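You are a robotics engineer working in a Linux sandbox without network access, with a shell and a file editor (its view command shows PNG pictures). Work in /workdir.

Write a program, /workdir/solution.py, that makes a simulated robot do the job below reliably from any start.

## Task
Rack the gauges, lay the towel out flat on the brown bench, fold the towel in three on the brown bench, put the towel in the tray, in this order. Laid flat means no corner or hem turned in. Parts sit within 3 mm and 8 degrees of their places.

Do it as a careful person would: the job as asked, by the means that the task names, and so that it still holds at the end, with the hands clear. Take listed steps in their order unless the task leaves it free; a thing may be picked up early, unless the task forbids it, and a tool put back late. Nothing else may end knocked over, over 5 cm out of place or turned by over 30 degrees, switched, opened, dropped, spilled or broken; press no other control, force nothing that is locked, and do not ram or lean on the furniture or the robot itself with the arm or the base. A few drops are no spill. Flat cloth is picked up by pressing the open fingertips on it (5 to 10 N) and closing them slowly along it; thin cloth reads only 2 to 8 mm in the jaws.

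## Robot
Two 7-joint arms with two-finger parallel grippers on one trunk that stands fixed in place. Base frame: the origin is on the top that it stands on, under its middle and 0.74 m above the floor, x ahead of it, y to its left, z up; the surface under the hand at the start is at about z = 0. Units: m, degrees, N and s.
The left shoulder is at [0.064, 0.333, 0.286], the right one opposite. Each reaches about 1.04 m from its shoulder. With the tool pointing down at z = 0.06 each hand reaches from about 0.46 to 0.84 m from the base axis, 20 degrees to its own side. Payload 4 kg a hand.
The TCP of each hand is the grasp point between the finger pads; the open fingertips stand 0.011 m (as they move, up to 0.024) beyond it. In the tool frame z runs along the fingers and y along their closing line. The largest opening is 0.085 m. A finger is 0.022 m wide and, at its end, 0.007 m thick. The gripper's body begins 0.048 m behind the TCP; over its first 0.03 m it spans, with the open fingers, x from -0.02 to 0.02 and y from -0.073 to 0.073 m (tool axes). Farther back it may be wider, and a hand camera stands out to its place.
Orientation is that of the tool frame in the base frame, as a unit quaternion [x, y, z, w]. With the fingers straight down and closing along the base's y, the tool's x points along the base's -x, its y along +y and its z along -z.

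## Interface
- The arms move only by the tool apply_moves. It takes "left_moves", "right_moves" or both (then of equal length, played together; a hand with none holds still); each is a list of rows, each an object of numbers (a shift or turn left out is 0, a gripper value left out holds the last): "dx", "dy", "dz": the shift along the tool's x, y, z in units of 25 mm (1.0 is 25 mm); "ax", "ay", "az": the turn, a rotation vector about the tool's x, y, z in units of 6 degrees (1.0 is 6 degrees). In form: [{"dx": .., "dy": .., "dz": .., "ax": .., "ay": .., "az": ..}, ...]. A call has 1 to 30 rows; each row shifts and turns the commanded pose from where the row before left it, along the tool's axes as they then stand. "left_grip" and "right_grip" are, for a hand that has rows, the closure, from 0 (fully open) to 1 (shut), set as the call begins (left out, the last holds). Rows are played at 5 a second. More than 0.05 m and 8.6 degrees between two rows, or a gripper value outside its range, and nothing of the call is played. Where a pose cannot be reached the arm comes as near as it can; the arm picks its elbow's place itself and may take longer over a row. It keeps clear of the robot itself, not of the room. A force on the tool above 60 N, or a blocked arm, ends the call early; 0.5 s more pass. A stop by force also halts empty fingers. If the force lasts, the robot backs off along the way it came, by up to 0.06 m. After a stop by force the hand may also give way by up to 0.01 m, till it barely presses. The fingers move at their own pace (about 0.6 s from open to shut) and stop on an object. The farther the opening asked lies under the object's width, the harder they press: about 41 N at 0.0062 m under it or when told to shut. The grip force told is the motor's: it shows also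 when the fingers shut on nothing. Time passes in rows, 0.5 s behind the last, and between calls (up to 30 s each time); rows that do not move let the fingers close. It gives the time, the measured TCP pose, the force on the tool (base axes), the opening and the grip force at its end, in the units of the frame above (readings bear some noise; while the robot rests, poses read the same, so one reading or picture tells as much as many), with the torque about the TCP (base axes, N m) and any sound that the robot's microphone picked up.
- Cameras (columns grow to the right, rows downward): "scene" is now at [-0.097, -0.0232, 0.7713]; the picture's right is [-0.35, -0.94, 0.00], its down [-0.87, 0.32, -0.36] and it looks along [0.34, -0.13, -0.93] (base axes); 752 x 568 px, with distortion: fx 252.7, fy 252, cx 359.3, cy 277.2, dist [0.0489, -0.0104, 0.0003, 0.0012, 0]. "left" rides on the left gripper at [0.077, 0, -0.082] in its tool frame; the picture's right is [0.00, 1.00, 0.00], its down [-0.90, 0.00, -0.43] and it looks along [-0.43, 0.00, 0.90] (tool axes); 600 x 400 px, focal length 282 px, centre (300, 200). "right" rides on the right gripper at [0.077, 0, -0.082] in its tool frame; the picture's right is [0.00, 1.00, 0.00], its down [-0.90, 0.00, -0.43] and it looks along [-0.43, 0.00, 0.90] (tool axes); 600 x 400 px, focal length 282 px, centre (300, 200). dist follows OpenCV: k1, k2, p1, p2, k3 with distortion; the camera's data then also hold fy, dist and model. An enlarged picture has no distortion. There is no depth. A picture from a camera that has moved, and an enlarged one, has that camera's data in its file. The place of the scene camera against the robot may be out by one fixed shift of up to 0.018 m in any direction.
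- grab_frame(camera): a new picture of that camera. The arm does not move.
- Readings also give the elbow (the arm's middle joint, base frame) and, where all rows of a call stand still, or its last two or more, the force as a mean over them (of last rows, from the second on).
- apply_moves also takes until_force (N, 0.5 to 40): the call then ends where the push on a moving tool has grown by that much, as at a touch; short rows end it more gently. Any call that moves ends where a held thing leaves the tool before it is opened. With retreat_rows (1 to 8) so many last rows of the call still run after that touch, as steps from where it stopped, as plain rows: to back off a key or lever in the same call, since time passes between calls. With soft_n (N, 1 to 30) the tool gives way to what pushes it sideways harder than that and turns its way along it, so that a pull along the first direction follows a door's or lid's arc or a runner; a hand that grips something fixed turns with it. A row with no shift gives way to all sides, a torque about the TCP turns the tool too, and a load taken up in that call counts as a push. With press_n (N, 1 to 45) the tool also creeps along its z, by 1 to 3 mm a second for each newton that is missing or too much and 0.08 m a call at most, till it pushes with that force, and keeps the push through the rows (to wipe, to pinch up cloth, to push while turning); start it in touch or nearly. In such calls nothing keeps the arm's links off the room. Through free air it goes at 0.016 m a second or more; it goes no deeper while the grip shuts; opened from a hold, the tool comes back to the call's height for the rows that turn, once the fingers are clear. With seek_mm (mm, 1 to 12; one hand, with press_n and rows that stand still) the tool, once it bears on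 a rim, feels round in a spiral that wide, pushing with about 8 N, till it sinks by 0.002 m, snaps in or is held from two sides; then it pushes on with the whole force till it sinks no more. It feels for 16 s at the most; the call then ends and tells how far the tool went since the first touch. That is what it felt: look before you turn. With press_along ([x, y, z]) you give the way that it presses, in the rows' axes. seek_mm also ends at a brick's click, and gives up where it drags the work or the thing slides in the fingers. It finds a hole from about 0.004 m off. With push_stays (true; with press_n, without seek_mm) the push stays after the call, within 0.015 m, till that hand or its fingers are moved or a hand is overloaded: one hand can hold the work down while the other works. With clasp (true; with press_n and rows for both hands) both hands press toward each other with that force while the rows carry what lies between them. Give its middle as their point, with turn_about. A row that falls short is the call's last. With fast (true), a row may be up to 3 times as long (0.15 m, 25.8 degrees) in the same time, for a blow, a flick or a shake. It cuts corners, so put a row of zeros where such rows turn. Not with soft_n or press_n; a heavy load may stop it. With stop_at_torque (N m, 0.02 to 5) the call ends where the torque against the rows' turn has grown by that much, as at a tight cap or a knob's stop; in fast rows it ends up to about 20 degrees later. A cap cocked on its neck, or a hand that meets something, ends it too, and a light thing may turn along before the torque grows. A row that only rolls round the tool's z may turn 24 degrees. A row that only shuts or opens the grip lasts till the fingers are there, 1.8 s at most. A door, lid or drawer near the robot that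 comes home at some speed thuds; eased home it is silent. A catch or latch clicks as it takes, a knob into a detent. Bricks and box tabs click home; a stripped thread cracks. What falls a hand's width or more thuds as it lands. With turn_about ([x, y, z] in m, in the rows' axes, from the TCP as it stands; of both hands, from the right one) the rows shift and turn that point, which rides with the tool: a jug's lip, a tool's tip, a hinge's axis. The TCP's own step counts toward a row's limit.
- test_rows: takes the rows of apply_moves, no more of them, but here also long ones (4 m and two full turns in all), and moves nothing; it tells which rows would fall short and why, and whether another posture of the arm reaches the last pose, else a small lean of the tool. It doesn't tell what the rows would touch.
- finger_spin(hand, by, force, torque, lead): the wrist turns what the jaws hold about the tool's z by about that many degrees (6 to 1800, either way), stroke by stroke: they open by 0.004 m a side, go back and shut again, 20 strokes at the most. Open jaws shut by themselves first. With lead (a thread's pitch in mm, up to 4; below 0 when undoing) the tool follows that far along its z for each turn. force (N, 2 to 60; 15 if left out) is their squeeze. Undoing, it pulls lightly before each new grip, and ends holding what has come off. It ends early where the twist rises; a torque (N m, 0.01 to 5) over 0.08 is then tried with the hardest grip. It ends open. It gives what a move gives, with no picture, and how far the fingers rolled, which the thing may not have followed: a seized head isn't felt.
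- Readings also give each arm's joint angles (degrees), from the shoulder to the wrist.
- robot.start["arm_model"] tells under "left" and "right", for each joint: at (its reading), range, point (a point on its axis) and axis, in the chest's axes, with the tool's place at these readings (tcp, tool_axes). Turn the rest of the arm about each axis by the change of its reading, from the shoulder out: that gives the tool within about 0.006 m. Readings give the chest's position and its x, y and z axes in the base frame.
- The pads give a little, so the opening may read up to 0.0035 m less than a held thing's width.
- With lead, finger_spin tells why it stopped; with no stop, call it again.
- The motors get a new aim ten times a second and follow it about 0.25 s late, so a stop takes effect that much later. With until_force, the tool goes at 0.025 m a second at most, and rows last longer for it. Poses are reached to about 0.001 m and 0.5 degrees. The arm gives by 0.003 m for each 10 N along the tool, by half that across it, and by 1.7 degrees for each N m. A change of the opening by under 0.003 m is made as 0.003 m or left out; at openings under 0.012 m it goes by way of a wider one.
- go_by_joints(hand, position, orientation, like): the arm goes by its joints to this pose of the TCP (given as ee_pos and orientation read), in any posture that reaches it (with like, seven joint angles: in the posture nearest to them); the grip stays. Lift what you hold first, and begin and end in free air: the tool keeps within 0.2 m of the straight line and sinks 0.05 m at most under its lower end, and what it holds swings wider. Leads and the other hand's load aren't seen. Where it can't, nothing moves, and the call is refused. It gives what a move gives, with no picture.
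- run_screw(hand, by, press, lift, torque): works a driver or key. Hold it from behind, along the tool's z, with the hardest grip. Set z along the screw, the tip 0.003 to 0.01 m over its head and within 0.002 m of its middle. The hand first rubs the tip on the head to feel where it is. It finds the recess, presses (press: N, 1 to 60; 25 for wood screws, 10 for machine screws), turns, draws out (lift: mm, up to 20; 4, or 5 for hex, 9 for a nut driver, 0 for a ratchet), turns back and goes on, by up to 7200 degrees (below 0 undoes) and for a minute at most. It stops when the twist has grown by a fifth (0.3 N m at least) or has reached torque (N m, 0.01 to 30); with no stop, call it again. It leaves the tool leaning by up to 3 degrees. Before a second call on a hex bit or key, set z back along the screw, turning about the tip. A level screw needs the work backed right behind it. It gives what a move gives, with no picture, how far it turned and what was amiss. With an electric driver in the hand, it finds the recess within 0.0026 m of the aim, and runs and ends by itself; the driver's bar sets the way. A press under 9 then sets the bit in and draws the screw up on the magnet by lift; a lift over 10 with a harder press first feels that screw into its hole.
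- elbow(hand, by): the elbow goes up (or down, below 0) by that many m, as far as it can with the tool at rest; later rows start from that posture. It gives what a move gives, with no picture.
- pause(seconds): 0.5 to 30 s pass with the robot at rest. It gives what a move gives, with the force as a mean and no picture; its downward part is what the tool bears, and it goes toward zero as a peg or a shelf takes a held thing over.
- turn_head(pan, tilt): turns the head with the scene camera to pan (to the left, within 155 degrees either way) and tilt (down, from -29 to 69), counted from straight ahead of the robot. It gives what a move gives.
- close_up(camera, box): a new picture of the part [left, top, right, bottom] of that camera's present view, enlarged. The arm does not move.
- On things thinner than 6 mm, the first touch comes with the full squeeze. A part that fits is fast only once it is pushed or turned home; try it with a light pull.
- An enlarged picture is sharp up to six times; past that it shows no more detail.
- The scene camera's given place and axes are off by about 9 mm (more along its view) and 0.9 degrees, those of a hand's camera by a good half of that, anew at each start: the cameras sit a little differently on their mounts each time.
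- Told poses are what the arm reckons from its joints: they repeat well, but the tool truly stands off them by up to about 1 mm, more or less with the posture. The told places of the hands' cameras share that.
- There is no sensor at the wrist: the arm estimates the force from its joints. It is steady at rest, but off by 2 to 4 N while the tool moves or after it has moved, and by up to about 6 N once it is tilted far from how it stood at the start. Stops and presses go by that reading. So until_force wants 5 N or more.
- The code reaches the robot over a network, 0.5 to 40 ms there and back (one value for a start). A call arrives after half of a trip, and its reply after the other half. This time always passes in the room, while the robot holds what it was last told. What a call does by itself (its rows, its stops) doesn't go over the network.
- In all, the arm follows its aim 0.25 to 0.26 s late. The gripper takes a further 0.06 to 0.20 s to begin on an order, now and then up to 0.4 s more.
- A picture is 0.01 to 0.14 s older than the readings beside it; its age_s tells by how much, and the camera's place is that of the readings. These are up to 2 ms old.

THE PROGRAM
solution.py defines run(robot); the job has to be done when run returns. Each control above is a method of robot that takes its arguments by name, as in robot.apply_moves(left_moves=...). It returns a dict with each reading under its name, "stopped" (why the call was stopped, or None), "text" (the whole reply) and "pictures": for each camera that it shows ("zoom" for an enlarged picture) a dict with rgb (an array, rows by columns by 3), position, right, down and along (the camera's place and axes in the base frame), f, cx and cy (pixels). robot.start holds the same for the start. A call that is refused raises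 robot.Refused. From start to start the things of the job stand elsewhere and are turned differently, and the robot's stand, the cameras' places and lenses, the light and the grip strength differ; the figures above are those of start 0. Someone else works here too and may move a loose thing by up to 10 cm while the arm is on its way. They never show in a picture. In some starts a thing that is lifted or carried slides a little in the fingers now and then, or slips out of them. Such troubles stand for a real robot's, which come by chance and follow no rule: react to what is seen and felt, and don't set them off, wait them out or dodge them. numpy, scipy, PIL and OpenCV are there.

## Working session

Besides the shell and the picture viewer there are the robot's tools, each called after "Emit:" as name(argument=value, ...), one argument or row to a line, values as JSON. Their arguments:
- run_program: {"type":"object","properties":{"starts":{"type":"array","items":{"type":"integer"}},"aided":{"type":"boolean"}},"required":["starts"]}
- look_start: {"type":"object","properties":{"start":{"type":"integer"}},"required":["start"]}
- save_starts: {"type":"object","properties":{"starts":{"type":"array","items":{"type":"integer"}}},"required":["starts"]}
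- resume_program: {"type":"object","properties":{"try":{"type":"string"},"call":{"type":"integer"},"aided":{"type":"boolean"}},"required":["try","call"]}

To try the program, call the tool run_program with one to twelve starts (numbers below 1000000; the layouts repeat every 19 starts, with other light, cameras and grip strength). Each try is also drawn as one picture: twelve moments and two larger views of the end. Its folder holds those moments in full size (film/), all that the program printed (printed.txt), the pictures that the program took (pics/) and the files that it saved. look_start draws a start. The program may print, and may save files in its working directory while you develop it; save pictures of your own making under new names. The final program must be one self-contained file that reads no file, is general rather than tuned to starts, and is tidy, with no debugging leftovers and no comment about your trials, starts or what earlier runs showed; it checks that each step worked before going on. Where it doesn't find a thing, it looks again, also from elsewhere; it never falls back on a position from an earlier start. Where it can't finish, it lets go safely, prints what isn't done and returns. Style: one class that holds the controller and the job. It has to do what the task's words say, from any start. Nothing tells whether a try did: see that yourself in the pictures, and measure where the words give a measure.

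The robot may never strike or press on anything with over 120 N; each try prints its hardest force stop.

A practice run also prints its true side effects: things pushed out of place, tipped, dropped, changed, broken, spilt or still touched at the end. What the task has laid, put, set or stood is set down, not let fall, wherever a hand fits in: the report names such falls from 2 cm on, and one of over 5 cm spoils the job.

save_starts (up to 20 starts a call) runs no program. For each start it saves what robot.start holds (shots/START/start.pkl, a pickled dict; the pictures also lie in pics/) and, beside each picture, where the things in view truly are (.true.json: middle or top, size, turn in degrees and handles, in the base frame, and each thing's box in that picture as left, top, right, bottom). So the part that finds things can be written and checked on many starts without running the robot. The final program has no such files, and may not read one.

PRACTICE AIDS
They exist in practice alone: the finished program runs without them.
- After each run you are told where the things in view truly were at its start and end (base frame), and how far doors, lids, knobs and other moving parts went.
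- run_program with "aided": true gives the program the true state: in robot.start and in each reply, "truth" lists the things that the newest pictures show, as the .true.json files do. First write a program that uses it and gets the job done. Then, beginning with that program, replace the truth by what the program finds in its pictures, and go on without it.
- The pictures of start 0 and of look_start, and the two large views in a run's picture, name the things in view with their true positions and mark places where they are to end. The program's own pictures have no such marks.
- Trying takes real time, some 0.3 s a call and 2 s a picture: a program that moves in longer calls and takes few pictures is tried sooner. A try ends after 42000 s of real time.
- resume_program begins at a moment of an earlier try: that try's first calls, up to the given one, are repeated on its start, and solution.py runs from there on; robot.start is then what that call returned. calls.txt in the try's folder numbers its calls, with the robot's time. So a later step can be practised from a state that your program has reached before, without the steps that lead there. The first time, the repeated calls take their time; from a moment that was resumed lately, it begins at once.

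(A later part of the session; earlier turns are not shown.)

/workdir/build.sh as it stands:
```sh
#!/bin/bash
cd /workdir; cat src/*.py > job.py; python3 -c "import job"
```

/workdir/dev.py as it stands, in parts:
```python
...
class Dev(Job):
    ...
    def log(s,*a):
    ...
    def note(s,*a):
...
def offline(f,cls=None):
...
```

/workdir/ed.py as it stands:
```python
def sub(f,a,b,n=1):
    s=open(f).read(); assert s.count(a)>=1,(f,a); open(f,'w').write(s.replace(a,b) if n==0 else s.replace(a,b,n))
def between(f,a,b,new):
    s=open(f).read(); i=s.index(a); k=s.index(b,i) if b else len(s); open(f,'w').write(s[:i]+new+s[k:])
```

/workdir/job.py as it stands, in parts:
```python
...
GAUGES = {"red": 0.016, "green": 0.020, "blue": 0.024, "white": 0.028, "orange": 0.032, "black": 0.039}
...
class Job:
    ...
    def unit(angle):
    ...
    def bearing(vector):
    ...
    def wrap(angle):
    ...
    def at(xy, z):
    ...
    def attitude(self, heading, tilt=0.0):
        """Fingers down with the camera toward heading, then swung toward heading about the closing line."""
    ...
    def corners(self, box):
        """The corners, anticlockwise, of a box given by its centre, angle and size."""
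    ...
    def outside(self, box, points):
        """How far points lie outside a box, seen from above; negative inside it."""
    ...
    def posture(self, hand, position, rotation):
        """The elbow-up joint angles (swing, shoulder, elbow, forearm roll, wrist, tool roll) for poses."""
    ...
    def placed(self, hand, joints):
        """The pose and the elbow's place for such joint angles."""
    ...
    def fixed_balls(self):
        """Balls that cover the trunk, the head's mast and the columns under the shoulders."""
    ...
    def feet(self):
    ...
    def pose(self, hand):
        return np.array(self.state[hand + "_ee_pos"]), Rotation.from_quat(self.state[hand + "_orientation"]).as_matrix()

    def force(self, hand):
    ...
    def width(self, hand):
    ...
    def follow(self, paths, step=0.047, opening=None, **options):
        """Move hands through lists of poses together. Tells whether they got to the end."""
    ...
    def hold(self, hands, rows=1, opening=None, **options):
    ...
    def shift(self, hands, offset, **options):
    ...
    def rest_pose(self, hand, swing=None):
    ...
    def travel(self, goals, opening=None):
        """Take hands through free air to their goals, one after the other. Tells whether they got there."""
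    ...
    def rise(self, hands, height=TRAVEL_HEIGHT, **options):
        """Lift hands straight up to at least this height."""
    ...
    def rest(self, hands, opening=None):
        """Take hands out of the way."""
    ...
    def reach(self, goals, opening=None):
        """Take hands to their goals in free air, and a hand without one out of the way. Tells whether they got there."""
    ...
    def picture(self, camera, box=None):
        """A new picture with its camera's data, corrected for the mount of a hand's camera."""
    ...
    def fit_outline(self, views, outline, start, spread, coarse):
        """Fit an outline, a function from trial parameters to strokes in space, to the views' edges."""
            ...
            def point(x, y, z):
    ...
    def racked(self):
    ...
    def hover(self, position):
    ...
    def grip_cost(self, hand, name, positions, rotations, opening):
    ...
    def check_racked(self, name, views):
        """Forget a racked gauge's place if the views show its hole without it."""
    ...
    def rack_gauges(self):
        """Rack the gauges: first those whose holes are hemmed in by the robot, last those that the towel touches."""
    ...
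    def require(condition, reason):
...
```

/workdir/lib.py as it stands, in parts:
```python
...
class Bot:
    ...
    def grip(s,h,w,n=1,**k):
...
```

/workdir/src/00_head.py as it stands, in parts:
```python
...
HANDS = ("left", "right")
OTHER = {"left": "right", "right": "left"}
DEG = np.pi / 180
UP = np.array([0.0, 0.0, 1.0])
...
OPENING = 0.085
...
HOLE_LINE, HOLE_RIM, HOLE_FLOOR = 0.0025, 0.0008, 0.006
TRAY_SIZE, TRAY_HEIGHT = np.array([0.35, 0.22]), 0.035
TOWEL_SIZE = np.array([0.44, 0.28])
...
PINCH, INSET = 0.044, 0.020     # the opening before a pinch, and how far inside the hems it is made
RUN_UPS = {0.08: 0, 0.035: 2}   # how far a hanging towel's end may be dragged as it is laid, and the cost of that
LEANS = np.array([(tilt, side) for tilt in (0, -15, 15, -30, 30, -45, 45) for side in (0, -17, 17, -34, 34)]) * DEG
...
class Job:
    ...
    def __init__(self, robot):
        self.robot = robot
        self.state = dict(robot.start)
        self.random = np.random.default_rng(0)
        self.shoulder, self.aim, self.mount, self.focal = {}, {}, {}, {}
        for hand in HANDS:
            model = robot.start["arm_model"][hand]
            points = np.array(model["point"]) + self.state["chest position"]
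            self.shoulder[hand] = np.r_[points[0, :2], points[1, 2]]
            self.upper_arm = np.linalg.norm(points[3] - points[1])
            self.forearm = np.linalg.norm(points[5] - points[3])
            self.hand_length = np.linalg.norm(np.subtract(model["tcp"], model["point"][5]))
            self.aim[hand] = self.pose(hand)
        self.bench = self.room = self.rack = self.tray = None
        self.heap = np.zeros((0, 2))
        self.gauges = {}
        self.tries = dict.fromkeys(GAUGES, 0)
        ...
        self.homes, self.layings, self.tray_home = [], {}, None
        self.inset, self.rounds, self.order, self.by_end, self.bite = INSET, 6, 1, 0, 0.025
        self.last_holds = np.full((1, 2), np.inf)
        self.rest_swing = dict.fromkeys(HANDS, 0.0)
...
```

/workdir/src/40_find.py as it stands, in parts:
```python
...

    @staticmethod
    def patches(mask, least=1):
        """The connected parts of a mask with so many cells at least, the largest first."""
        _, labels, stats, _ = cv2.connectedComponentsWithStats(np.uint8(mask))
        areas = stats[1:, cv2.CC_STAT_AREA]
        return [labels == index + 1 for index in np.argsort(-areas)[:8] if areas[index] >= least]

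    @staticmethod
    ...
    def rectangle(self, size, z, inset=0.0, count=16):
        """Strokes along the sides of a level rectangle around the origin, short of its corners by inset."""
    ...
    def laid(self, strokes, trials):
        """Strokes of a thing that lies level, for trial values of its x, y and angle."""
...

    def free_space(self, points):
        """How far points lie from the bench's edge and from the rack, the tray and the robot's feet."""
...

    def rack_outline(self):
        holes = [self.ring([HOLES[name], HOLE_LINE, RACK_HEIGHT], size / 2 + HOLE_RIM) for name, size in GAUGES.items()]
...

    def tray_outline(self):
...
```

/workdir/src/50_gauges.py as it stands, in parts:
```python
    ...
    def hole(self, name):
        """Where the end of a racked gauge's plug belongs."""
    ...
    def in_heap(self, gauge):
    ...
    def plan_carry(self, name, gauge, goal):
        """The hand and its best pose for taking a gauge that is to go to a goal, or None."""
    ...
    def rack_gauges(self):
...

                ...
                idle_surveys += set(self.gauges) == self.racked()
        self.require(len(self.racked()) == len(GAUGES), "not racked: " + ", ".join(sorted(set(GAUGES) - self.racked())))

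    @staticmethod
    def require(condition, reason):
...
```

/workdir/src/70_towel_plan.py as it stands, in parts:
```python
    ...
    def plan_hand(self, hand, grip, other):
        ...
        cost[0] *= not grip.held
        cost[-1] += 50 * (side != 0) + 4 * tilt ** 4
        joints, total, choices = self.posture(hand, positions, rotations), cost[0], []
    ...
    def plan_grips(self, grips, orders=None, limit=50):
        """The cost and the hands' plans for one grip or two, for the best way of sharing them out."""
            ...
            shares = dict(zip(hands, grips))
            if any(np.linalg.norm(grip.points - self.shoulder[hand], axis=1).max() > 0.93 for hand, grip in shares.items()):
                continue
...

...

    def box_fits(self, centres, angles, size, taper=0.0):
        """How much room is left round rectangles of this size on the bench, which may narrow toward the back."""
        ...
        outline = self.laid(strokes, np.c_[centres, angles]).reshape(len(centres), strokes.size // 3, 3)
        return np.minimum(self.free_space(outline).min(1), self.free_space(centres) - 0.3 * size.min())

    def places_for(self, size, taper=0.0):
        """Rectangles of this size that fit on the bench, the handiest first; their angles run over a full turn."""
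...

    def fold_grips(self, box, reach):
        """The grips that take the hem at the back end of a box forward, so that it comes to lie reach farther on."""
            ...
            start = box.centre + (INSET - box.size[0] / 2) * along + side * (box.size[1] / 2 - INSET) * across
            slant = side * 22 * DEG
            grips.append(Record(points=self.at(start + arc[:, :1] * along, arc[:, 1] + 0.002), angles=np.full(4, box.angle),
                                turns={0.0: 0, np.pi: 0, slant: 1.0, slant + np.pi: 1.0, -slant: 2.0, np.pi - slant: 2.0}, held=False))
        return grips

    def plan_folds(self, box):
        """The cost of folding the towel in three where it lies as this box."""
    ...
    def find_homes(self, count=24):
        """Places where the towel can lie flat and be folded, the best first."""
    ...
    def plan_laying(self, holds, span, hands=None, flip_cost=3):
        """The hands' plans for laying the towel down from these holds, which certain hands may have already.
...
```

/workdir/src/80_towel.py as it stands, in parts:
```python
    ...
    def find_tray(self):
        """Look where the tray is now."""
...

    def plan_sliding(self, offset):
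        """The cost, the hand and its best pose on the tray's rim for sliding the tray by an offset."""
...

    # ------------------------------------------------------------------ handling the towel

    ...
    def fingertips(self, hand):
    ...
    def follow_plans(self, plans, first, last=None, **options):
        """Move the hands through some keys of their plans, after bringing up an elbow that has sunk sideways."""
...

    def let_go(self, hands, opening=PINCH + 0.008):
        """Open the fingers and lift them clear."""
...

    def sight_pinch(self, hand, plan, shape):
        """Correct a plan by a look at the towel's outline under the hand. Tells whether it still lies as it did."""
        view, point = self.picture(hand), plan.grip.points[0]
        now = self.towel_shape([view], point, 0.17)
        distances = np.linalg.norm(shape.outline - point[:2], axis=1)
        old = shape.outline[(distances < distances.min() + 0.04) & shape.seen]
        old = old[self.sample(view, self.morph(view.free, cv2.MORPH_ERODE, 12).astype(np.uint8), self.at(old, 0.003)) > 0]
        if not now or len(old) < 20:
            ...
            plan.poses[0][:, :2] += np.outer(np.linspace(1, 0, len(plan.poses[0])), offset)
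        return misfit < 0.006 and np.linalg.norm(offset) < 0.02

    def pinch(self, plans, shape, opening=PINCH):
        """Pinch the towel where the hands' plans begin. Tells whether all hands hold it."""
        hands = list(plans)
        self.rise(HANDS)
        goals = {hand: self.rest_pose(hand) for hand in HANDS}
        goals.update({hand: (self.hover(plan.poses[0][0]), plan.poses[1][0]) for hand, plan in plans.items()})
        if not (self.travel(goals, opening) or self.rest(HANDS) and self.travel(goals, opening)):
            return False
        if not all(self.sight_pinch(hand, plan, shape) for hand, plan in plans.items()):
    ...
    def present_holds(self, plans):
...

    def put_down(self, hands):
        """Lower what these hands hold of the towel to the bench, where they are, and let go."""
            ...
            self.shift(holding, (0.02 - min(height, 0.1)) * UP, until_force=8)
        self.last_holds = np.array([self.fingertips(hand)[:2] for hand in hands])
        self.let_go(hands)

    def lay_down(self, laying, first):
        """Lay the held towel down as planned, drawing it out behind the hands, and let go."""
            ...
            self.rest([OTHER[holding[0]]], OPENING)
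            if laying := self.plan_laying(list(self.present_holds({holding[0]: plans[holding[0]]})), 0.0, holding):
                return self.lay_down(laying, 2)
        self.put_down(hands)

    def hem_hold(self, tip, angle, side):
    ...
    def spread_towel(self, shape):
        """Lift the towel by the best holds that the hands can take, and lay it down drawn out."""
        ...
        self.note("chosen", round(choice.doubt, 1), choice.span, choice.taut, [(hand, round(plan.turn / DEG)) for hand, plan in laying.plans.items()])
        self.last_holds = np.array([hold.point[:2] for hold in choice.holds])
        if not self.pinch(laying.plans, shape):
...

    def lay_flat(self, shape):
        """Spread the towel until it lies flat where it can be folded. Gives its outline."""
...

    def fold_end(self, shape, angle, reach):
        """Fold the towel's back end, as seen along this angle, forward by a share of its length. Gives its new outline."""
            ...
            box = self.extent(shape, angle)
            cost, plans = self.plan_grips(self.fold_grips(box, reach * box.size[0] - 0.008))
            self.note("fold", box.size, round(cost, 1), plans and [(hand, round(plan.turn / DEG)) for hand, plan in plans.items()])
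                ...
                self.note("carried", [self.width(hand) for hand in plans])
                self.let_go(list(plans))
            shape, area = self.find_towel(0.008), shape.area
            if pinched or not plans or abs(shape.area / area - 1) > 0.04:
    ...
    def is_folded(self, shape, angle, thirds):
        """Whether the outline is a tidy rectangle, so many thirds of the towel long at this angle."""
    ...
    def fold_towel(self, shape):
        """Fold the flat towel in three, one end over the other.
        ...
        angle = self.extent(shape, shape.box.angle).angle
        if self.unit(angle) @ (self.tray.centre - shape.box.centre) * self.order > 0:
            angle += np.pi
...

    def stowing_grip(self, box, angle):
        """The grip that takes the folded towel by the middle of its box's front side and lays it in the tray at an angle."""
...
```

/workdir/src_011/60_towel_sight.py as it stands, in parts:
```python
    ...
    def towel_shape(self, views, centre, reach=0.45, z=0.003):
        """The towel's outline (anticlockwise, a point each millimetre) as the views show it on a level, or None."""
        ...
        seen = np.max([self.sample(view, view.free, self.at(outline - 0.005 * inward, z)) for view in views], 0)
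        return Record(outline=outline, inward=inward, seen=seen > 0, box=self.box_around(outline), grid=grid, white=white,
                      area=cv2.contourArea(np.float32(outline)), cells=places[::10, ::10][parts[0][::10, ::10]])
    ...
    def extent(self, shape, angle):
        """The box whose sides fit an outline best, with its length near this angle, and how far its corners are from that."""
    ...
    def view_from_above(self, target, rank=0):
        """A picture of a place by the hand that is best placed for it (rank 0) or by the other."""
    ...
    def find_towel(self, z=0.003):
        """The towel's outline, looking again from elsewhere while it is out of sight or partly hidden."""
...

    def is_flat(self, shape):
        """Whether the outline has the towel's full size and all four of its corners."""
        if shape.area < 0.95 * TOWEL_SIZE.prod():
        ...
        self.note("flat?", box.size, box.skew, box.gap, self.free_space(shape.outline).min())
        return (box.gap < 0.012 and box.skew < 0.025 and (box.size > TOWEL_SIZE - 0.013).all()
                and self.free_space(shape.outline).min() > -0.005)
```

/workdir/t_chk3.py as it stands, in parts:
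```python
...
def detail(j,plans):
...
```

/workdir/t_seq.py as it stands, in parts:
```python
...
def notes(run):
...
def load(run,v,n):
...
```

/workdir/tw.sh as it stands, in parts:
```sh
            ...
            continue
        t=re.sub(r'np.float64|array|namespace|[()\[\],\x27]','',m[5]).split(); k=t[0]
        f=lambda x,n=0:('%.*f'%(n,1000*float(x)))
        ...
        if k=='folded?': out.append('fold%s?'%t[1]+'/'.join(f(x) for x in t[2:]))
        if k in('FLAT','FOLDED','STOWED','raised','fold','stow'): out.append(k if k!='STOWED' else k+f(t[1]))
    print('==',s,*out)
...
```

```bash
cd /workdir && python3 - <<'EOF'
from ed import *
P='src/70_towel_plan.py'; T='src/80_towel.py'; F='src/40_find.py'; S='src/60_towel_sight.py'; H='src/00_head.py'
between(F,'    def free_space','    def rack_outline','''    def free_space(self, points, tray=True):
        """How far points lie from the bench's edge and from the rack, the robot's feet and, unless left out, the tray."""
        gaps = [self.outside(box, points) for box in (self.rack, tray and self.tray) if box] + [-self.outside(self.bench, points)]
        return np.min(gaps + [np.linalg.norm(points[..., :2] - foot[:2], axis=-1) - foot[3] for foot in self.feet()], 0)

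''')
sub(P,"def box_fits(self, centres, angles, size, taper=0.0):","def box_fits(self, centres, angles, size, taper=0.0, tray=True):")
sub(P,"self.free_space(outline).min(1), self.free_space(centres) -","self.free_space(outline, tray).min(1), self.free_space(centres, tray) -")
sub(S,"grid=grid, white=white,","grid=grid, white=white, z=z,")
sub(T,"now = self.towel_shape([view], point, 0.17)","now = self.towel_shape([view], point, 0.17, shape.z)")
sub(T,"self.at(old, 0.003)","self.at(old, shape.z)")
sub(T,"misfit < 0.006 and np.linalg.norm(offset) < 0.02","misfit < 0.006 and np.linalg.norm(offset) < 0.03")
sub(S,'''        self.rise(HANDS)
        self.rest([OTHER[hand]]) or self.rest(HANDS)
''','''        self.rise(HANDS)
        self.rest([OTHER[hand]]) or self.rest(HANDS)
''')
between(T,'    def plan_sliding','    # ------------------------------------------------------------------ handling the towel','''    def tray_room(self, centres):
        """How much room the tray would have at these places, also from the towel where that lies outside it."""
        cloth = self.heap[self.outside(self.tray, self.heap) > 0.01][::2]
        return np.minimum(self.box_fits(centres, np.full(len(centres), self.tray.angle), TRAY_SIZE, tray=False),
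                          self.outside(self.tray, cloth + self.tray.centre - centres[:, None]).min(1, initial=1) - 0.01)

    def plan_sliding(self, goal):
        """The cheapest way to slide the tray to a goal, straight or round one corner, and the hand's pose on its rim."""
        start, share = self.tray.centre, np.linspace(0, 1, 7)[:, None, None]
        detours = np.array(list(product(np.linspace(-0.12, 0.12, 13), repeat=2)))
        vias = (start + goal) / 2 + detours
        ways = np.r_[start + share * (vias - start), vias + share * (goal - vias)]
        room = self.tray_room(ways.reshape(-1, 2)).reshape(ways.shape[:2])
        lack = np.maximum(0, min(0.012, room[0, 0], room[-1, 0]) - 0.002 - room.min(0))
        way = ways[[0, 3, 6, 10, 13], (np.linalg.norm(detours, axis=1) + 100 * lack).argmin()]
        offsets, legs = self.at(way - start, 0.0), np.diff(way, axis=0) / np.linalg.norm(goal - start)
        outline = self.rectangle(TRAY_SIZE - 0.003, TRAY_HEIGHT + 0.007, 0.05, 6)
        rim = self.laid(outline, np.array([[*start, self.tray.angle]]))[0]
        points = rim.mean(1)[:, None, None]
        tilts = np.array([0, -15, 15, -30, 30]) * DEG
        rotations = self.attitude(self.bearing(rim[:, 1] - rim[:, 0])[:, None, None] + np.array([[0], [np.pi]]), tilts)
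        positions = points + 0.012 * (-UP - rotations[..., 2])
        arms = points[..., :2] - start
        base = 2000 * lack.min() + tilts ** 2 + (10 * np.abs(arms @ (legs[:, ::-1] * [1, -1]).T) - 2 * arms @ legs.T).sum(-1)
        plans = []
        for hand in HANDS:
            cost = base + 0.6 * sum(self.grip_cost(hand, self.tray, positions + offset, rotations, RIM_GRIP) for offset in offsets)
            best = np.unravel_index(cost.argmin(), cost.shape)
            plans.append(Record(cost=cost[best], hand=hand, position=positions[best], rotation=rotations[best], offsets=offsets))
        return min(plans, key=lambda plan: plan.cost)

    def drag_tray(self, plan):
        """Take the tray by its rim, if a look shows it still in its place, and slide it as planned."""
        hand, position, rotation, place = plan.hand, plan.position, plan.rotation, [*self.tray.centre, self.tray.angle]
        if not self.reach({hand: (self.hover(position), rotation)}, RIM_GRIP):
            return
        fit, score = self.fit_outline([self.picture(hand)], lambda trials: self.laid(self.tray_outline(), trials),
                                      place, [0.004, 0.004, 0.015], 0.003)
        self.note("tray", fit - place, round(score, 2), round(self.tray.score, 2))
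        if np.linalg.norm(fit[:2] - place[:2]) > 0.01:
            return
        self.follow({hand: [(position + 0.035 * UP, rotation)]})
        if self.follow({hand: [(position, rotation)]}, until_force=8):
            self.hold([hand], opening=0.0)
            self.note("rim", self.width(hand), self.force(hand))
            if 0.001 < self.width(hand) < 0.008:
                if self.tray_home is None:
                    self.tray_home = self.tray.centre
                self.follow({hand: [(position + offset + 0.001 * UP, rotation) for offset in plan.offsets]}, step=0.02)
                moved = (self.aim[hand][0] - position)[:2]
                self.heap = self.heap + moved * (self.outside(self.tray, self.heap) < 0)[:, None]
                self.tray.centre = self.tray.centre + moved
            self.note("slid", self.width(hand), self.force(hand))
            self.hold([hand], opening=RIM_GRIP)

    def slide_tray(self, goal):
        """Slide the tray until its centre is at goal. Tells whether it is."""
        for _ in range(5):
            if np.linalg.norm(goal - self.tray.centre) < 0.012:
                break
            plan = self.plan_sliding(goal)
            self.note("slide", plan.hand, plan.offsets[[2, 4], :2], round(plan.cost, 1), plan.position)
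            if plan.cost < 30:
                self.drag_tray(plan)
            self.find_tray()
        return np.linalg.norm(goal - self.tray.centre) < 0.03

    def move_tray(self, cost_of, spacing):
        """Slide the tray to where a cost, reckoned with the tray there, is least. Tells whether there is such a place."""
        tray, options = self.tray, []
        centres = tray.centre + spacing * np.array(list(product(range(-9, 10), repeat=2)))
        centres = centres[np.linalg.norm(centres - tray.centre, axis=1) < 0.33]
        for centre in [tray.centre, *centres[self.tray_room(centres) > 0.012]]:
            self.tray, way = Record(**{**vars(tray), "centre": centre}), np.linalg.norm(centre - tray.centre)
            options.append((cost_of() + 4 * way + 2 * (way > 0), centre))
        self.tray = tray
        self.note("tray options", len(options), [(round(cost, 1), centre) for cost, centre in sorted(options, key=lambda option: option[0])[:3]])
        for cost, centre in sorted(options, key=lambda option: option[0])[:12]:
            if cost < 40 and (centre is tray.centre or self.plan_sliding(centre).cost < 15):
                return self.slide_tray(centre)
        return False

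    def make_room(self):
        """Find where the towel can be laid and folded; if the tray leaves no room for that, slide it aside."""
        self.homes, self.layings = self.find_homes(), {}
        if not self.homes or self.homes[0].cost > 4.5:
            self.find_tray()
            self.move_tray(lambda: min([box.cost for box in self.places_for(TOWEL_SIZE + [0.06, 0.0])], default=np.inf), 0.04)
            self.homes = self.find_homes()
        self.require(self.homes, "there is no room to lay the towel flat")

''')
sub(H,"TRAY_SIZE, TRAY_HEIGHT = np.array([0.35, 0.22]), 0.035","TRAY_SIZE, TRAY_HEIGHT, RIM_GRIP = np.array([0.35, 0.22]), 0.035, 0.03")
sub(H,"RUN_UPS =","WIDE_PINCH, BITE = 0.062, 0.025  # the same for the three layers of the folded towel\nRUN_UPS =")
sub(H,"        self.inset, self.rounds, self.order, self.by_end, self.bite = INSET, 6, 1, 0, 0.025\n","        self.rounds, self.draw = 12, 0.0\n")
between(T,'    def let_go','    def sight_pinch','''    def let_go(self, hands, opening=PINCH + 0.008, onward=None):
        """Open the fingers and lift them clear. A hem that they hold doubled back is first stroked out onward."""
        if onward is not None and self.draw:
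            self.hold(hands, 2, opening=0.024)
            self.shift(hands, self.at(self.draw * self.unit(onward), 0.008), step=0.015)
        else:
            self.hold(hands, 2, opening=opening)
        self.shift(hands, 0.04 * UP, step=0.02)
        self.rise(hands)

''')
sub(T,'''        self.rise(HANDS)
        goals = {hand: self.rest_pose(hand) for hand in HANDS}
        goals.update({hand: (self.hover(plan.poses[0][0]), plan.poses[1][0]) for hand, plan in plans.items()})
        if not (self.travel(goals, opening) or self.rest(HANDS) and self.travel(goals, opening)):
''','''        if not self.reach({hand: (self.hover(plan.poses[0][0]), plan.poses[1][0]) for hand, plan in plans.items()}, opening):
''')
sub(T,"def put_down(self, hands):","def put_down(self, hands, onward=None):")
sub(T,'''        self.last_holds = np.array([self.fingertips(hand)[:2] for hand in hands])
        self.let_go(hands)''','''        self.last_holds = np.array([self.fingertips(hand)[:2] for hand in hands])
        self.let_go(hands, onward=onward)''')
sub(T,'''                return self.lay_down(laying, 2)
        self.put_down(hands)''','''                return self.lay_down(laying, 2)
        flipped = [plan.grip.side for plan in plans.values()] == [-1, 1]
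        self.put_down(hands, laying.box.angle if flipped else None)''')
sub(T,"            if laying := self.plan_laying(list(self.present_holds({holding[0]: plans[holding[0]]})), 0.0, holding):\n                return self.lay_down(laying, 2)",
      "            if single := self.plan_laying(list(self.present_holds({holding[0]: plans[holding[0]]})), 0.0, holding):\n                return self.lay_down(single, 2)")
sub(T,"self.last_holds = np.array([hold.point[:2] for hold in choice.holds])","self.last_holds = np.r_[self.last_holds[-6:], [hold.point[:2] for hold in choice.holds]]")
between(T,'    def lay_flat','    def fold_end','''    def lay_flat(self):
        """Spread the towel until it lies flat where it can be folded. Gives its outline."""
        for rounds in range(self.rounds):
            shape = self.find_towel()
            if self.is_flat(shape, 0.022 + 0.002 * rounds) and self.plan_folds(self.extent(shape, shape.box.angle)) < 30:
                return shape
            self.spread_towel(shape)
        self.require(False, "the towel doesn't come to lie flat")

''')
sub(S,"def is_flat(self, shape):","def is_flat(self, shape, skew):")
sub(S,"box.skew < 0.025","box.skew < skew")
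sub(S,"all four of its corners.","all four of its corners, and is no more askew than this.")
sub(T,"reach * box.size[0] - 0.008","reach * box.size[0]")
sub(T,"                self.let_go(list(plans))\n            shape, area","                self.let_go(list(plans), onward=box.angle)\n            shape, area")
sub(T,"if self.unit(angle) @ (self.tray.centre - shape.box.centre) * self.order > 0:","if self.unit(angle) @ (self.tray.centre - shape.box.centre) < 0:")
between(T,'    def stowing_grip',None,'''    def plan_stowing(self, shape, angle, hands):
        """The cost and the plans for laying the folded towel in the tray, by so many hands on the side at this angle."""
        box, best = self.extent(shape, angle), (np.inf, None)
        front, hang = box.size[0] / 2 - BITE, box.size[0] - BITE
        back, height = np.array([[hang + 0.008, hang + 0.075], [hang + 0.008, hang + 0.012], [hang - 0.035, hang - 0.015],
                                 [0.4 * hang, 0.5 * hang], [0, 0.012]]).T
        lift = self.at(box.centre + np.outer([front, front - 0.3 * hang], self.unit(box.angle)), [0.002, height[0]])
        for swing in self.wrap(self.tray.angle - box.angle + (hands - 1) * np.pi / 2 + np.array([0, np.pi])):
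            if hands == 1 or abs(swing) < 2:
                middles = np.r_[lift, self.at(self.tray.centre + np.outer(front - back, self.unit(box.angle + swing)), height)]
                angles = box.angle + swing * (np.arange(len(middles)) > 1)
                across = self.at((box.size[1] / 2 - BITE) * self.unit(angles + np.pi / 2), 0.0)
                grips = [Record(points=middles + side * across, angles=angles, turns=self.end_turns(side), held=False)
                         for side in ((-1, 1) if hands == 2 else (0,))]
                best = min(best, self.plan_grips(grips), key=lambda option: option[0])
        return best

    def stow_towel(self, shape, angle):
        """Lay the folded towel, whose upper end points at this angle, in the tray. Tells whether it lies tidily in it.

        Both hands take it where all three layers end, once the tray is slid into their reach; else one takes a short side."""
        self.find_tray()
        self.move_tray(lambda: self.plan_stowing(shape, angle, 2)[0], 0.035)
        for _ in range(4):
            options = [self.plan_stowing(shape, angle, 2)]
            if options[0][0] > 25:
                options = [self.plan_stowing(shape, angle + turn, 1) for turn in (np.pi / 2, -np.pi / 2)]
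            cost, plans = min(options, key=lambda option: option[0])
            self.note("stow", round(cost, 1), plans and [(hand, round(plan.turn / DEG)) for hand, plan in plans.items()])
            if plans and self.pinch(plans, shape, WIDE_PINCH):
                self.follow_plans(plans, 1, 3, step=0.025)
                self.follow_plans(plans, 3, step=0.015)
                self.note("carried", [self.width(hand) for hand in plans])
                self.heap = self.corners(self.tray)
                self.put_down(list(plans))
                return self.is_stowed()
            shape = self.find_towel(0.008)
            if not self.is_folded(shape, angle, 1):
                break
        return False

    def is_stowed(self):
        """Whether the towel lies inside the tray, still folded."""
        self.find_tray()
        shape = self.find_towel(0.012)
        self.note("stowed?", self.outside(self.tray, shape.outline).max(), shape.box.size, round(shape.area / TOWEL_SIZE.prod(), 3))
        return (self.outside(self.tray, shape.outline).max() < 0.003 and shape.area > 0.28 * TOWEL_SIZE.prod()
                and (np.abs(shape.box.size - [TOWEL_SIZE[1], TOWEL_SIZE[0] / 3]) < 0.05).all())

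    # ------------------------------------------------------------------ the job

    def put_towel_away(self):
        """Lay the towel flat, fold it and put it in the tray, beginning anew if it comes undone."""
        for _ in range(4):
            self.make_room()
            shape = self.lay_flat()
            self.note("FLAT")
            shape, angle = self.fold_towel(shape)
            if angle is not None and self.stow_towel(shape, angle):
                return
        self.require(False, "the towel doesn't stay folded")

    def check_rack(self):
        """Look at the rack once more, and put back any gauge that has left it."""
        views = [self.view_from_above(self.rack.centre)]
        for name in self.racked():
            self.check_racked(name, views)
        self.rack_gauges()

    def return_tray(self):
        if self.tray_home is not None:
            self.require(self.slide_tray(self.tray_home), "the tray can't be slid back")

    def clear_hands(self):
        """Set down what a hand still holds, and take the hands away."""
        for hand in HANDS:
            if self.state[hand + "_grasp_force"] > 5:
                self.put_down([hand])
        self.rest(HANDS, OPENING)

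    def attempt(self, step):
        """Do a step of the job. Tells whether it worked, and prints why if it didn't."""
        try:
            step()
            return True
        except (RuntimeError, self.robot.Refused) as trouble:
            print(f"Stopped: {trouble}")
            return False

    def run(self):
        steps = {"find the bench": self.get_ready, "rack the gauges": self.rack_gauges,
                 "lay the towel flat, fold it and put it in the tray": self.put_towel_away, "check the rack": self.check_rack}
        while steps and self.attempt(next(iter(steps.values()))):
            del steps[next(iter(steps))]
        if self.bench:
            self.attempt(self.clear_hands)
            if not self.attempt(self.return_tray):
                steps["put the tray back"] = self.return_tray
            self.attempt(self.clear_hands)
        print("Not done: " + "; ".join(steps) if steps else "Done.")
''')
sub(P,'''            slant = side * 22 * DEG
            grips.append(Record(points=self.at(start + arc[:, :1] * along, arc[:, 1] + 0.002), angles=np.full(4, box.angle),
                                turns={0.0: 0, np.pi: 0, slant: 1.0, slant + np.pi: 1.0, -slant: 2.0, np.pi - slant: 2.0}, held=False))
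''','''            grips.append(Record(points=self.at(start + arc[:, :1] * along, arc[:, 1] + 0.002), angles=np.full(4, box.angle),
                                turns=self.end_turns(side), held=False))
''')
sub(P,'''    def fold_grips''','''    @staticmethod
    def end_turns(side):
        """The costs of the turns that the closing line may have from square across an edge, at its end on this side."""
        slants = {0.0: 0.0, 22 * DEG * side: 1.0, -22 * DEG * side: 2.0} if side else {0.0: 0.0}
        return {slant + flip: cost for slant, cost in slants.items() for flip in (0, np.pi)}

    def fold_grips''')
sub(T,"turns=self.end_turns(side), held=False)\n                         for","turns=self.end_turns(-side), held=False)\n                         for")
EOF
./build.sh; cat > t_stow.py <<'EOF'
from t_chk3 import *
for a in sys.argv[1:]:
    run,v=a.split(':'); v=int(v); n={x[0]:x[1] for x in notes(run)}[v]
    j,vs=load(run,v,n); sh=j.towel_shape(vs,j.heap.mean(0),z=0.008); j.heap=sh.cells
    ang=j.extent(sh,sh.box.angle+np.pi/2).angle
    if j.unit(ang)@(j.tray.centre-sh.box.centre)>0: ang+=np.pi
    print('==',a,'packet',sh.box.centre,round(j.wrap(ang)/DEG),'tray',j.tray.centre,round(j.wrap(j.tray.angle)/DEG)); t=time.time()
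    def slide(goal):
        if np.linalg.norm(goal-j.tray.centre)>0.01: p=j.plan_sliding(goal); print('  slide',p.hand,round(p.cost,1),p.position,p.offsets[[2,4],:2].ravel())
        j.tray=Record(**{**vars(j.tray),'centre':goal}); return True
    j.slide_tray=slide
    ok=j.move_tray(lambda:j.plan_stowing(sh,ang,2)[0],0.035); c,pl=j.plan_stowing(sh,ang,2); print('  ',ok,round(c,1),'%.0fs'%(time.time()-t),pl and [(h,round(p.turn/DEG)) for h,p in pl.items()])
    if pl and os.environ.get('D'): detail(j,pl)
EOF
python3 t_stow.py 011/57:55 011/58:56 011/60:59 011/64:54 011/67:155 011/73:63 2>&1 | sed 's/np.float64//g; s/array//g'
```

```text
== 011/57:55 packet [ 0.2794 -0.0526] -90 tray [0.3267 0.3609] -9
[453s w3 c239 v1] tray options 4 [((1.8), ([0.3267, 0.3609])), ((3.6), ([0.2917, 0.1859])), ((3.6), ([0.2917, 0.2209]))]
   True 1.8 3s [('right', 0), ('left', 0)]
== 011/58:56 packet [0.3299 0.1493] -96 tray [0.1932 0.5489] -9
[579s w1 c264 v1] tray options 53 [((8.5), ([0.2282, 0.4789])), ((inf), ([0.1932, 0.5489])), ((inf), ([-0.0168,  0.5489]))]
  slide left -0.0 [0.2802 0.4246 0.0416] [ 0.0175 -0.035   0.035  -0.07  ]
   True 6.2 2s [('right', -22), ('left', 0)]
== 011/60:59 packet [0.283  0.2099] -86 tray [0.1659 0.5663] 170
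[566s w1 c264 v1] tray options 68 [((inf), ([0.1659, 0.5663])), ((inf), ([-0.0091,  0.5313])), ((inf), ([-0.0091,  0.5663]))]
   False inf 1s None
== 011/64:54 packet [ 0.2739 -0.0167] -93 tray [0.2993 0.3535] -179
[451s w2 c238 v1] tray options 4 [((1.4), ([0.2993, 0.3535])), ((1.4), ([0.2993, 0.3535])), ((3.4), ([0.2993, 0.3185]))]
   True 1.4 3s [('right', 0), ('left', 0)]
== 011/67:155 packet [0.3643 0.0341] 140 tray [0.5633 0.2417] -42
[1338s w24 c523 v1] tray options 78 [((2.4), ([0.5633, 0.2417])), ((2.4), ([0.5633, 0.2417])), ((4.6), ([0.4933, 0.3117]))]
   True 2.4 25s [('left', 180), ('right', 180)]
== 011/73:63 packet [ 0.4385 -0.0976] 92 tray [ 0.1667 -0.573 ] -19
[596s w11 c265 v1] tray options 95 [((4.0), ([ 0.3417, -0.328 ])), ((4.0), ([ 0.3767, -0.398 ])), ((4.0), ([ 0.3417, -0.363 ]))]
  slide right 0.3 [ 0.2243 -0.478   0.0416] [0.1275 0.0625 0.175  0.245 ]
   True 0.7 12s [('right', 180), ('left', 180)]
```

```bash
cd /workdir && python3 - <<'EOF'
from ed import *
P='src/70_towel_plan.py'; T='src/80_towel.py'; F='src/40_find.py'; S='src/60_towel_sight.py'; H='src/00_head.py'
between(F,'    def free_space','    def rack_outline','''    def free_space(self, points, for_tray=False):
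        """How far points lie from the bench's edge and from the rack, the tray and the robot's feet.

        The tray itself may jut out a little over an edge without a wall."""
        gaps = [self.outside(box, points) for box in (self.rack, None if for_tray else self.tray) if box]
        gaps += [0.06 * for_tray - self.outside(self.bench, points), 0.01 - self.outside(self.room, points)]
        return np.min(gaps + [np.linalg.norm(points[..., :2] - foot[:2], axis=-1) - foot[3] for foot in self.feet()], 0)

''')
sub(P,"taper=0.0, tray=True):","taper=0.0, for_tray=False):")
sub(P,"self.free_space(outline, tray).min(1), self.free_space(centres, tray) -","self.free_space(outline, for_tray).min(1), self.free_space(centres, for_tray) -")
sub(T,"TRAY_SIZE, tray=False)","TRAY_SIZE, for_tray=True)")
sub(T,'''        for centre in [tray.centre, *centres[self.tray_room(centres) > 0.012]]:
            self.tray, way = Record(**{**vars(tray), "centre": centre}), np.linalg.norm(centre - tray.centre)
            options.append((cost_of() + 4 * way + 2 * (way > 0), centre))''','''        for centre in [tray.centre, *centres[self.tray_room(centres) > 0.012]]:
            self.tray, way = Record(**{**vars(tray), "centre": centre}), np.linalg.norm(centre - tray.centre)
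            jut = max(0, self.outside(self.bench, self.corners(self.tray)).max())
            options.append((cost_of() + (way > 0) * (2 + 4 * way + 30 * jut), centre))''')
sub(T,"self.plan_stowing(shape, angle, 2)[0], 0.035)","self.plan_stowing(shape, angle, 2)[0], 0.03)")
sub(T,"product(range(-9, 10), repeat=2)","product(range(-11, 12), repeat=2)")
sub('t_stow.py','0.035','0.03')
EOF
./build.sh;  D=1 python3 t_stow.py 011/58:56 011/60:59 2>&1 | sed 's/np.float64//g; s/array//g'
```

```text
== 011/58:56 packet [0.3299 0.1493] -96 tray [0.1932 0.5489] -9
[579s w5 c264 v1] tray options 101 [((4.4), ([0.3432, 0.3989])), ((4.8), ([0.3432, 0.3689])), ((5.5), ([0.3732, 0.3689]))]
  slide left 0.1 [0.2802 0.4246 0.0416] [ 0.075 -0.055  0.15  -0.15 ]
   True 1.2 6s [('right', 0), ('left', 0)]
   right turn 0 cost 1.0 from [0.21 0.1  0.03] via [0.25 0.49 0.19]
      clear   59   57   43   43   43   29   28
      slack   23   28   15   24   29   28    8
       obst  149  234  188  126  109   63   17
       over -220 -208 -233 -234 -230 -234 -240
       tilt    0    0   36   36   36   22   14
   left turn 0 cost 0.2 from [0.44 0.08 0.03] via [0.47 0.47 0.18]
      clear   59   57   43   43   43   29   28
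      slack   23   17   20   24   25   27   16
       obst  138  225  181  118  100   59   16
       over -172 -165 -140 -140 -147 -155 -164
       tilt    0   17    0    0    0    0    0
== 011/60:59 packet [0.283  0.2099] -86 tray [0.1659 0.5663] 170
[566s w1 c264 v1] tray options 106 [((inf), ([0.1659, 0.5663])), ((inf), ([-0.0141,  0.5363])), ((inf), ([-0.0141,  0.5663]))]
   False inf 1s None
```

```bash
cd /workdir && python3 - <<'EOF'
from ed import *
P='src/70_towel_plan.py'
sub(P,"cost[-1] += 50 * (side != 0) + 4 * tilt ** 4","cost[-1] += (side / (14 * DEG)) ** 6 + 4 * tilt ** 4")
sub(P,".max() > 0.93 for",".max() > 0.98 for")
EOF
./build.sh; cat > t_stow2.py <<'EOF'
from t_chk3 import *
run,v='011/60',59; n={x[0]:x[1] for x in notes(run)}[v]
j,vs=load(run,v,n); sh=j.towel_shape(vs,j.heap.mean(0),z=0.008); j.heap=sh.cells
ang=j.extent(sh,sh.box.angle+np.pi/2).angle
if j.unit(ang)@(j.tray.centre-sh.box.centre)>0: ang+=np.pi
print(sh.box,j.tray)
for ta in (-10,4,15):
  for a in (ang,ang+np.pi):
    print('tray angle',ta,'held side',round(j.wrap(a)/DEG))
    for y in (0.41,0.44,0.47):
        row=[]
        for x in (0.28,0.31,0.34,0.37):
            j.tray=Record(centre=np.array([x,y]),angle=ta*DEG,size=TRAY_SIZE)
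            j0=j.tray; j.tray=Record(centre=np.array([0.2,0.6]),angle=ta*DEG,size=TRAY_SIZE); r=j.tray_room(np.array([[x,y]]))[0]; j.tray=j0
            row.append('%5.1f(%3d)'%(j.plan_stowing(sh,a,2)[0],1000*r))
        print('  ',y,*row)
EOF
python3 t_stow2.py
```

```text
namespace(centre=array([0.283 , 0.2099]), size=array([0.2896, 0.1624]), angle=0.10295383796796345) namespace(centre=array([0.1659, 0.5663]), angle=np.float64(2.9733337673239753), size=array([0.35, 0.22]), score=np.float64(0.4951907121720966))
tray angle -10 held side -86
   0.41   7.5(-37)   1.3(-32)   3.6(-27)   3.4(-21)
   0.44   5.8( -9)   4.0( -2)   6.8(  2)   6.7(  7)
   0.47   7.5( 16)   7.4( 26)   7.3( 31)   7.0( 17)
tray angle -10 held side 94
   0.41   inf(-37)   inf(-32)   inf(-27)   inf(-21)
   0.44   6.7( -9)   5.7( -2)   5.5(  2)   7.3(  7)
   0.47   9.8( 16)   7.9( 26)   inf( 31)   inf( 17)
tray angle 4 held side -86
   0.41   7.8( -4)   7.2( -6)   3.1( -9)   3.5(-11)
   0.44   7.5(  0)   3.4( 22)   3.7( 20)   7.8( 18)
   0.47   8.2(  3)   7.0( 32)   6.8( 50)   7.4( 26)
tray angle 4 held side 94
   0.41   4.5( -4)   5.3( -6)   5.9( -9)   5.3(-11)
   0.44   inf(  0)   4.9( 22)   5.9( 20)   inf( 18)
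   0.47   inf(  3)   inf( 32)   inf( 50)   inf( 26)
tray angle 15 held side -86
   0.41   8.1(-18)   7.5(-21)   3.6(-21)   1.2(-22)
   0.44   3.4( 10)   7.9(  5)   4.4(  5)   1.6(  5)
   0.47   8.2( 22)   inf( 35)   5.5( 35)   5.6( 11)
tray angle 15 held side 94
   0.41   inf(-18)   inf(-21)   4.4(-21)   4.3(-22)
   0.44   5.4( 10)   5.2(  5)   4.9(  5)   6.8(  5)
   0.47   inf( 22)   inf( 35)   inf( 35)   inf( 11)
```

```bash
cd /workdir && python3 - <<'EOF'
from ed import *
T='src/80_towel.py'
sub(T,'''        except (RuntimeError, self.robot.Refused) as trouble:
            print(f"Stopped: {trouble}")''','''        except Exception as trouble:
            print(f"Stopped: {trouble!r}")
            self.note("ERROR", __import__("traceback").format_exc())''')
sub('src/50_gauges.py','''", ".join(sorted(set(GAUGES) - self.racked())))
''','''", ".join(sorted(set(GAUGES) - self.racked())))
        self.note("gauges done")
''')
EOF
./build.sh; cat t_dry.py; cat > t_gp.py <<'EOF'
from dev import *
import glob
for r in sorted(glob.glob('runs/011_start*')):
    fs=sorted(glob.glob(r+'/v*.pkl'))[:22]; f=next(f for f in fs if pickle.load(open(f,'rb'))['who'].startswith('check_gauge')); j,d=offline(f)
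    j.aim={h:j.rest_pose(h) for h in HANDS}; o=[]; t0=time.time()
    for n in sorted(j.gauges,key=lambda n:(j.in_heap(j.gauges[n]),np.linalg.norm(j.fixed_balls()[:, :3] - j.hole(n), axis=1).min())):
        p=j.plan_carry(n,j.gauges[n],Record(place=j.hole(n),standing=True,final=True)); o.append('%s %s%d'%(n[:3],p[0][0],round(np.arcsin(p[1][1][2,0])/DEG)) if p else n+' NONE'); j.gauges[n]=Record(base=j.hole(n),axis=UP)
    print(r[5:],' | '.join(o),round(time.time()-t0,1))
EOF
python3 t_gp.py
```

```text
from t_seq import *
class Stop(Exception): pass
for run,v,n in (('010/43',41,2),('010/40',47,2),('010/38',60,2),('010/46',49,2),('010/48',46,2),('010/54',46,2),('010/42',50,2)):
    j,vs=load(run,v,n); j.layings={}; j.set_bench(j.bench); j.last_holds=np.full((1,2),9.); sh=j.towel_shape(vs,j.heap.mean(0)); t=time.time(); j.homes=j.find_homes()
    out=[]; j.note=lambda *a: out.append(' '.join(str(x) for x in a)) if a[0] in('chosen','fold','stow') else out.append(a[0][0]+str(a[-1] if a[0]=='laying' else a[1]))
    def pinch(*a): raise Stop
    j.pinch=pinch; j.find_tray=lambda:0
    try: j.spread_towel(sh)
    except Stop: pass
    print(run,round(time.time()-t,1),round(j.homes[0].cost,1),*out)
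out.clear()
try: j.fold_towel(sh)
except Stop: print(out)
for j.by_end in 0,1:
  for a in (np.pi/2,-np.pi/2):
    box=Record(centre=sh.box.centre,angle=a+j.by_end*np.pi/2,size=np.array([0.15,0.28])[::1-2*j.by_end]); print(j.by_end,a,[round(j.plan_grips([j.stowing_grip(box,j.tray.angle+t+j.by_end*np.pi/2)])[0],1) for t in (np.pi/2,-np.pi/2)])
011_start57 ora r-12 | whi r-12 | blu r-12 | gre r0 | red r0 0.8
011_start58 red l0 | blu l0 | whi l0 | ora r-12 | bla l0 1.0
011_start59 red l0 | blu l0 | ora r-12 | bla l0 | whi l0 0.7
011_start60 gre l0 | bla r0 | ora l0 | blu l0 | whi l0 0.6
011_start61 gre l0 | blu l0 | whi l0 | ora r-12 | bla l0 0.8
011_start62 red l0 | blu l0 | whi l0 | ora l0 | bla l0 0.9
011_start64 ora r-12 | whi r-12 | blu r0 | gre r0 | red r0 0.7
011_start65 red l0 | blu r-24 | whi l0 | ora r-12 | bla l0 0.9
011_start67 gre l-24 | blu l-24 | whi l12 | bla l0 | ora l-12 2.7
011_start69 gre l0 | blu l0 | whi l0 | ora r-12 | bla r0 0.9
011_start72 gre l12 | blu l0 | bla r0 | whi r-12 | ora l0 0.9
011_start73 bla l0 | red r0 | whi l0 | blu r0 | gre r0 0.9
```

```bash
cd /workdir && cat > t_mock.py <<'EOF'
from t_seq import *
class Mock:
    Refused=KeyError
    def __init__(s,j): s.j=j; s.p={h:j.aim[h] for h in HANDS}; s.w=dict.fromkeys(HANDS,0.085); s.thick=0.005
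    def rep(s,stopped=None):
        r=dict(stopped=stopped,text='',time_s=0)
        for h in HANDS:
            r[h+'_ee_pos']=s.p[h][0]; r[h+'_orientation']=Rotation.from_matrix(s.p[h][1]).as_quat(); r[h+'_width']=s.w[h]; r[h+'_grasp_force']=30*(s.w[h]<0.01)
            r[h+'_elbow']=s.j.placed(h,s.j.posture(h,*s.p[h]))[2]
        return r
    def go_by_joints(s,hand,position,orientation,like): s.p[hand]=np.array(position),Rotation.from_quat(orientation).as_matrix(); return s.rep()
    def apply_moves(s,**k):
        for h in HANDS:
            if h+'_grip' in k: s.w[h]=max(s.thick,0.085*(1-k[h+'_grip']))
            P,R=s.p[h]; rows=k.get(h+'_moves',[]); assert h+'_moves' not in k or 1<=len(rows)<=30,len(rows)
            for r in rows:
                d=0.025*np.array([r['dx'],r['dy'],r['dz']]); a=6*np.array([r['ax'],r['ay'],r['az']]); assert np.linalg.norm(d)<=0.05 and np.linalg.norm(a)<=8.6,(d,a)
                P=P+R@d; R=R@Rotation.from_rotvec(a,degrees=True).as_matrix()
            s.p[h]=P,R
        return s.rep()
run=sys.argv[1]; N=notes(run); shapes=[]
for v,n,_ in N:
    j,vs=load(run,v,n); shapes.append(j.towel_shape(vs,j.heap.mean(0)))
j,vs=load(run,*N[0][:2]); j.robot=Mock(j); j.rounds=12; j.draw=0.04; j.last_holds=np.full((1,2),np.inf); j.tray_home=None
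it=iter(shapes)
def ft(z=0):
    s=next(it); j.heap=s.cells; return s
j.find_towel=ft; j.picture=lambda h:vs[0]; j.sight_pinch=lambda *a:True; j.find_tray=lambda:0; j.fit_outline=lambda v,o,p,*a:(np.array(p),0.5)
j.get_ready=lambda:0; j.check_racked=lambda *a:0; j.is_stowed=lambda:True
j.log=lambda *a:a[0] in('choice','laying','touch','laid','taut') or print(str(a)[:260] if a[0]!='ERROR' else a[1])
j.run()
EOF
python3 t_mock.py 011/58 2>&1 | sed 's/np.float64//g; s/array//g' | cut -c1-200
```

```text
('gauges done',)
('chosen', (3.6), (0.28), False, [('right', 0), ('left', 90)])
('pinched', [(0.005, 30), (0.005, 30)])
('span', (0.532))
('chosen', (3.2), (0.28), False, [('right', 0), ('left', 90)])
('pinched', [(0.005, 30), (0.005, 30)])
('span', (0.532))
('chosen', (4.4), (0.28), False, [('right', 0), ('left', 90)])
('pinched', [(0.005, 30), (0.005, 30)])
('span', (0.532))
('chosen', (3.8), (0.28), False, [('right', 0), ('left', 270)])
('pinched', [(0.005, 30), (0.005, 30)])
('span', (0.532))
('flat?', ([0.4345, 0.2746]), (0.014225320268912982), (0.007355639384377083), (0.02664041572626674))
('FLAT',)
('fold', ([0.4345, 0.2746]), (0.1), [('left', 180), ('right', 180)])
('pinched', [(0.005, 30), (0.005, 30)])
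('carried', [0.005, 0.005])
('folded?', 2, ([0.296 , 0.2797]), (0.010788032416144145), (0.003122103857948339), (1.0))
('fold', ([0.296 , 0.2797]), (0.5), [('right', 0), ('left', 0)])
('pinched', [(0.005, 30), (0.005, 30)])
('carried', [0.005, 0.005])
('folded?', 1, ([0.167 , 0.2828]), (0.008864510099570417), (0.0045133157915314736), (1.0))
('tray options', 100, [((6.4), ([0.3132, 0.4289])), ((7.7), ([0.3732, 0.3989])), ((8.0), ([0.3732, 0.4289]))])
('slide', 'left', ([[ 0.08, -0.06],
       [ 0.12, -0.12]]), (0.1), ([0.2802, 0.4246, 0.0416]))
('tray', ([0., 0., 0.]), 0.5, (0.44))
('rim', 0.005, ([ 1.4, -0.9, -1.7]))
('slid', 0.005, ([ 1.4, -0.9, -1.7]))
('stow', (3.8), [('right', -22), ('left', 0)])
('pinched', [(0.005, 30), (0.005, 30)])
('carried', [0.005, 0.005])
('gauges done',)
('slide', 'left', ([[-0.04,  0.06],
       [-0.12,  0.12]]), (0.1), ([0.2323, 0.5522, 0.0416]))
('tray', ([0., 0., 0.]), 0.5, (0.44))
('rim', 0.005, ([ 1.4, -0.9, -1.7]))
('slid', 0.005, ([ 1.4, -0.9, -1.7]))
Done.
```

```bash
cd /workdir && cat > solution.py <<'EOF'
import sys; sys.path.insert(0,'/workdir')
from dev import *
def run(robot):
    j=Dev(robot); n=int(os.getcwd().split('start')[-1])
    j.draw=0.04*(n%2); j.rounds=9; j.log('variant',j.draw)
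    j.run(); j.log('done')
EOF
python3 - <<'EOF'
from ed import *
sub('tw.sh',"        if k in('FLAT',","        if k=='stowed?': out.append('STOWED?'+'/'.join(f(x) for x in t[1:]))\n        if k=='slid': out.append('slid'+f(t[1]))\n        if k=='ERROR': out.append('ERROR')\n        if k=='done': out.append('done@%s w%s'%(m[1],m[2]))\n        if k in('FLAT',")
EOF
rm -rf src_012; cp -r src src_012
```

```text
(no output)
```

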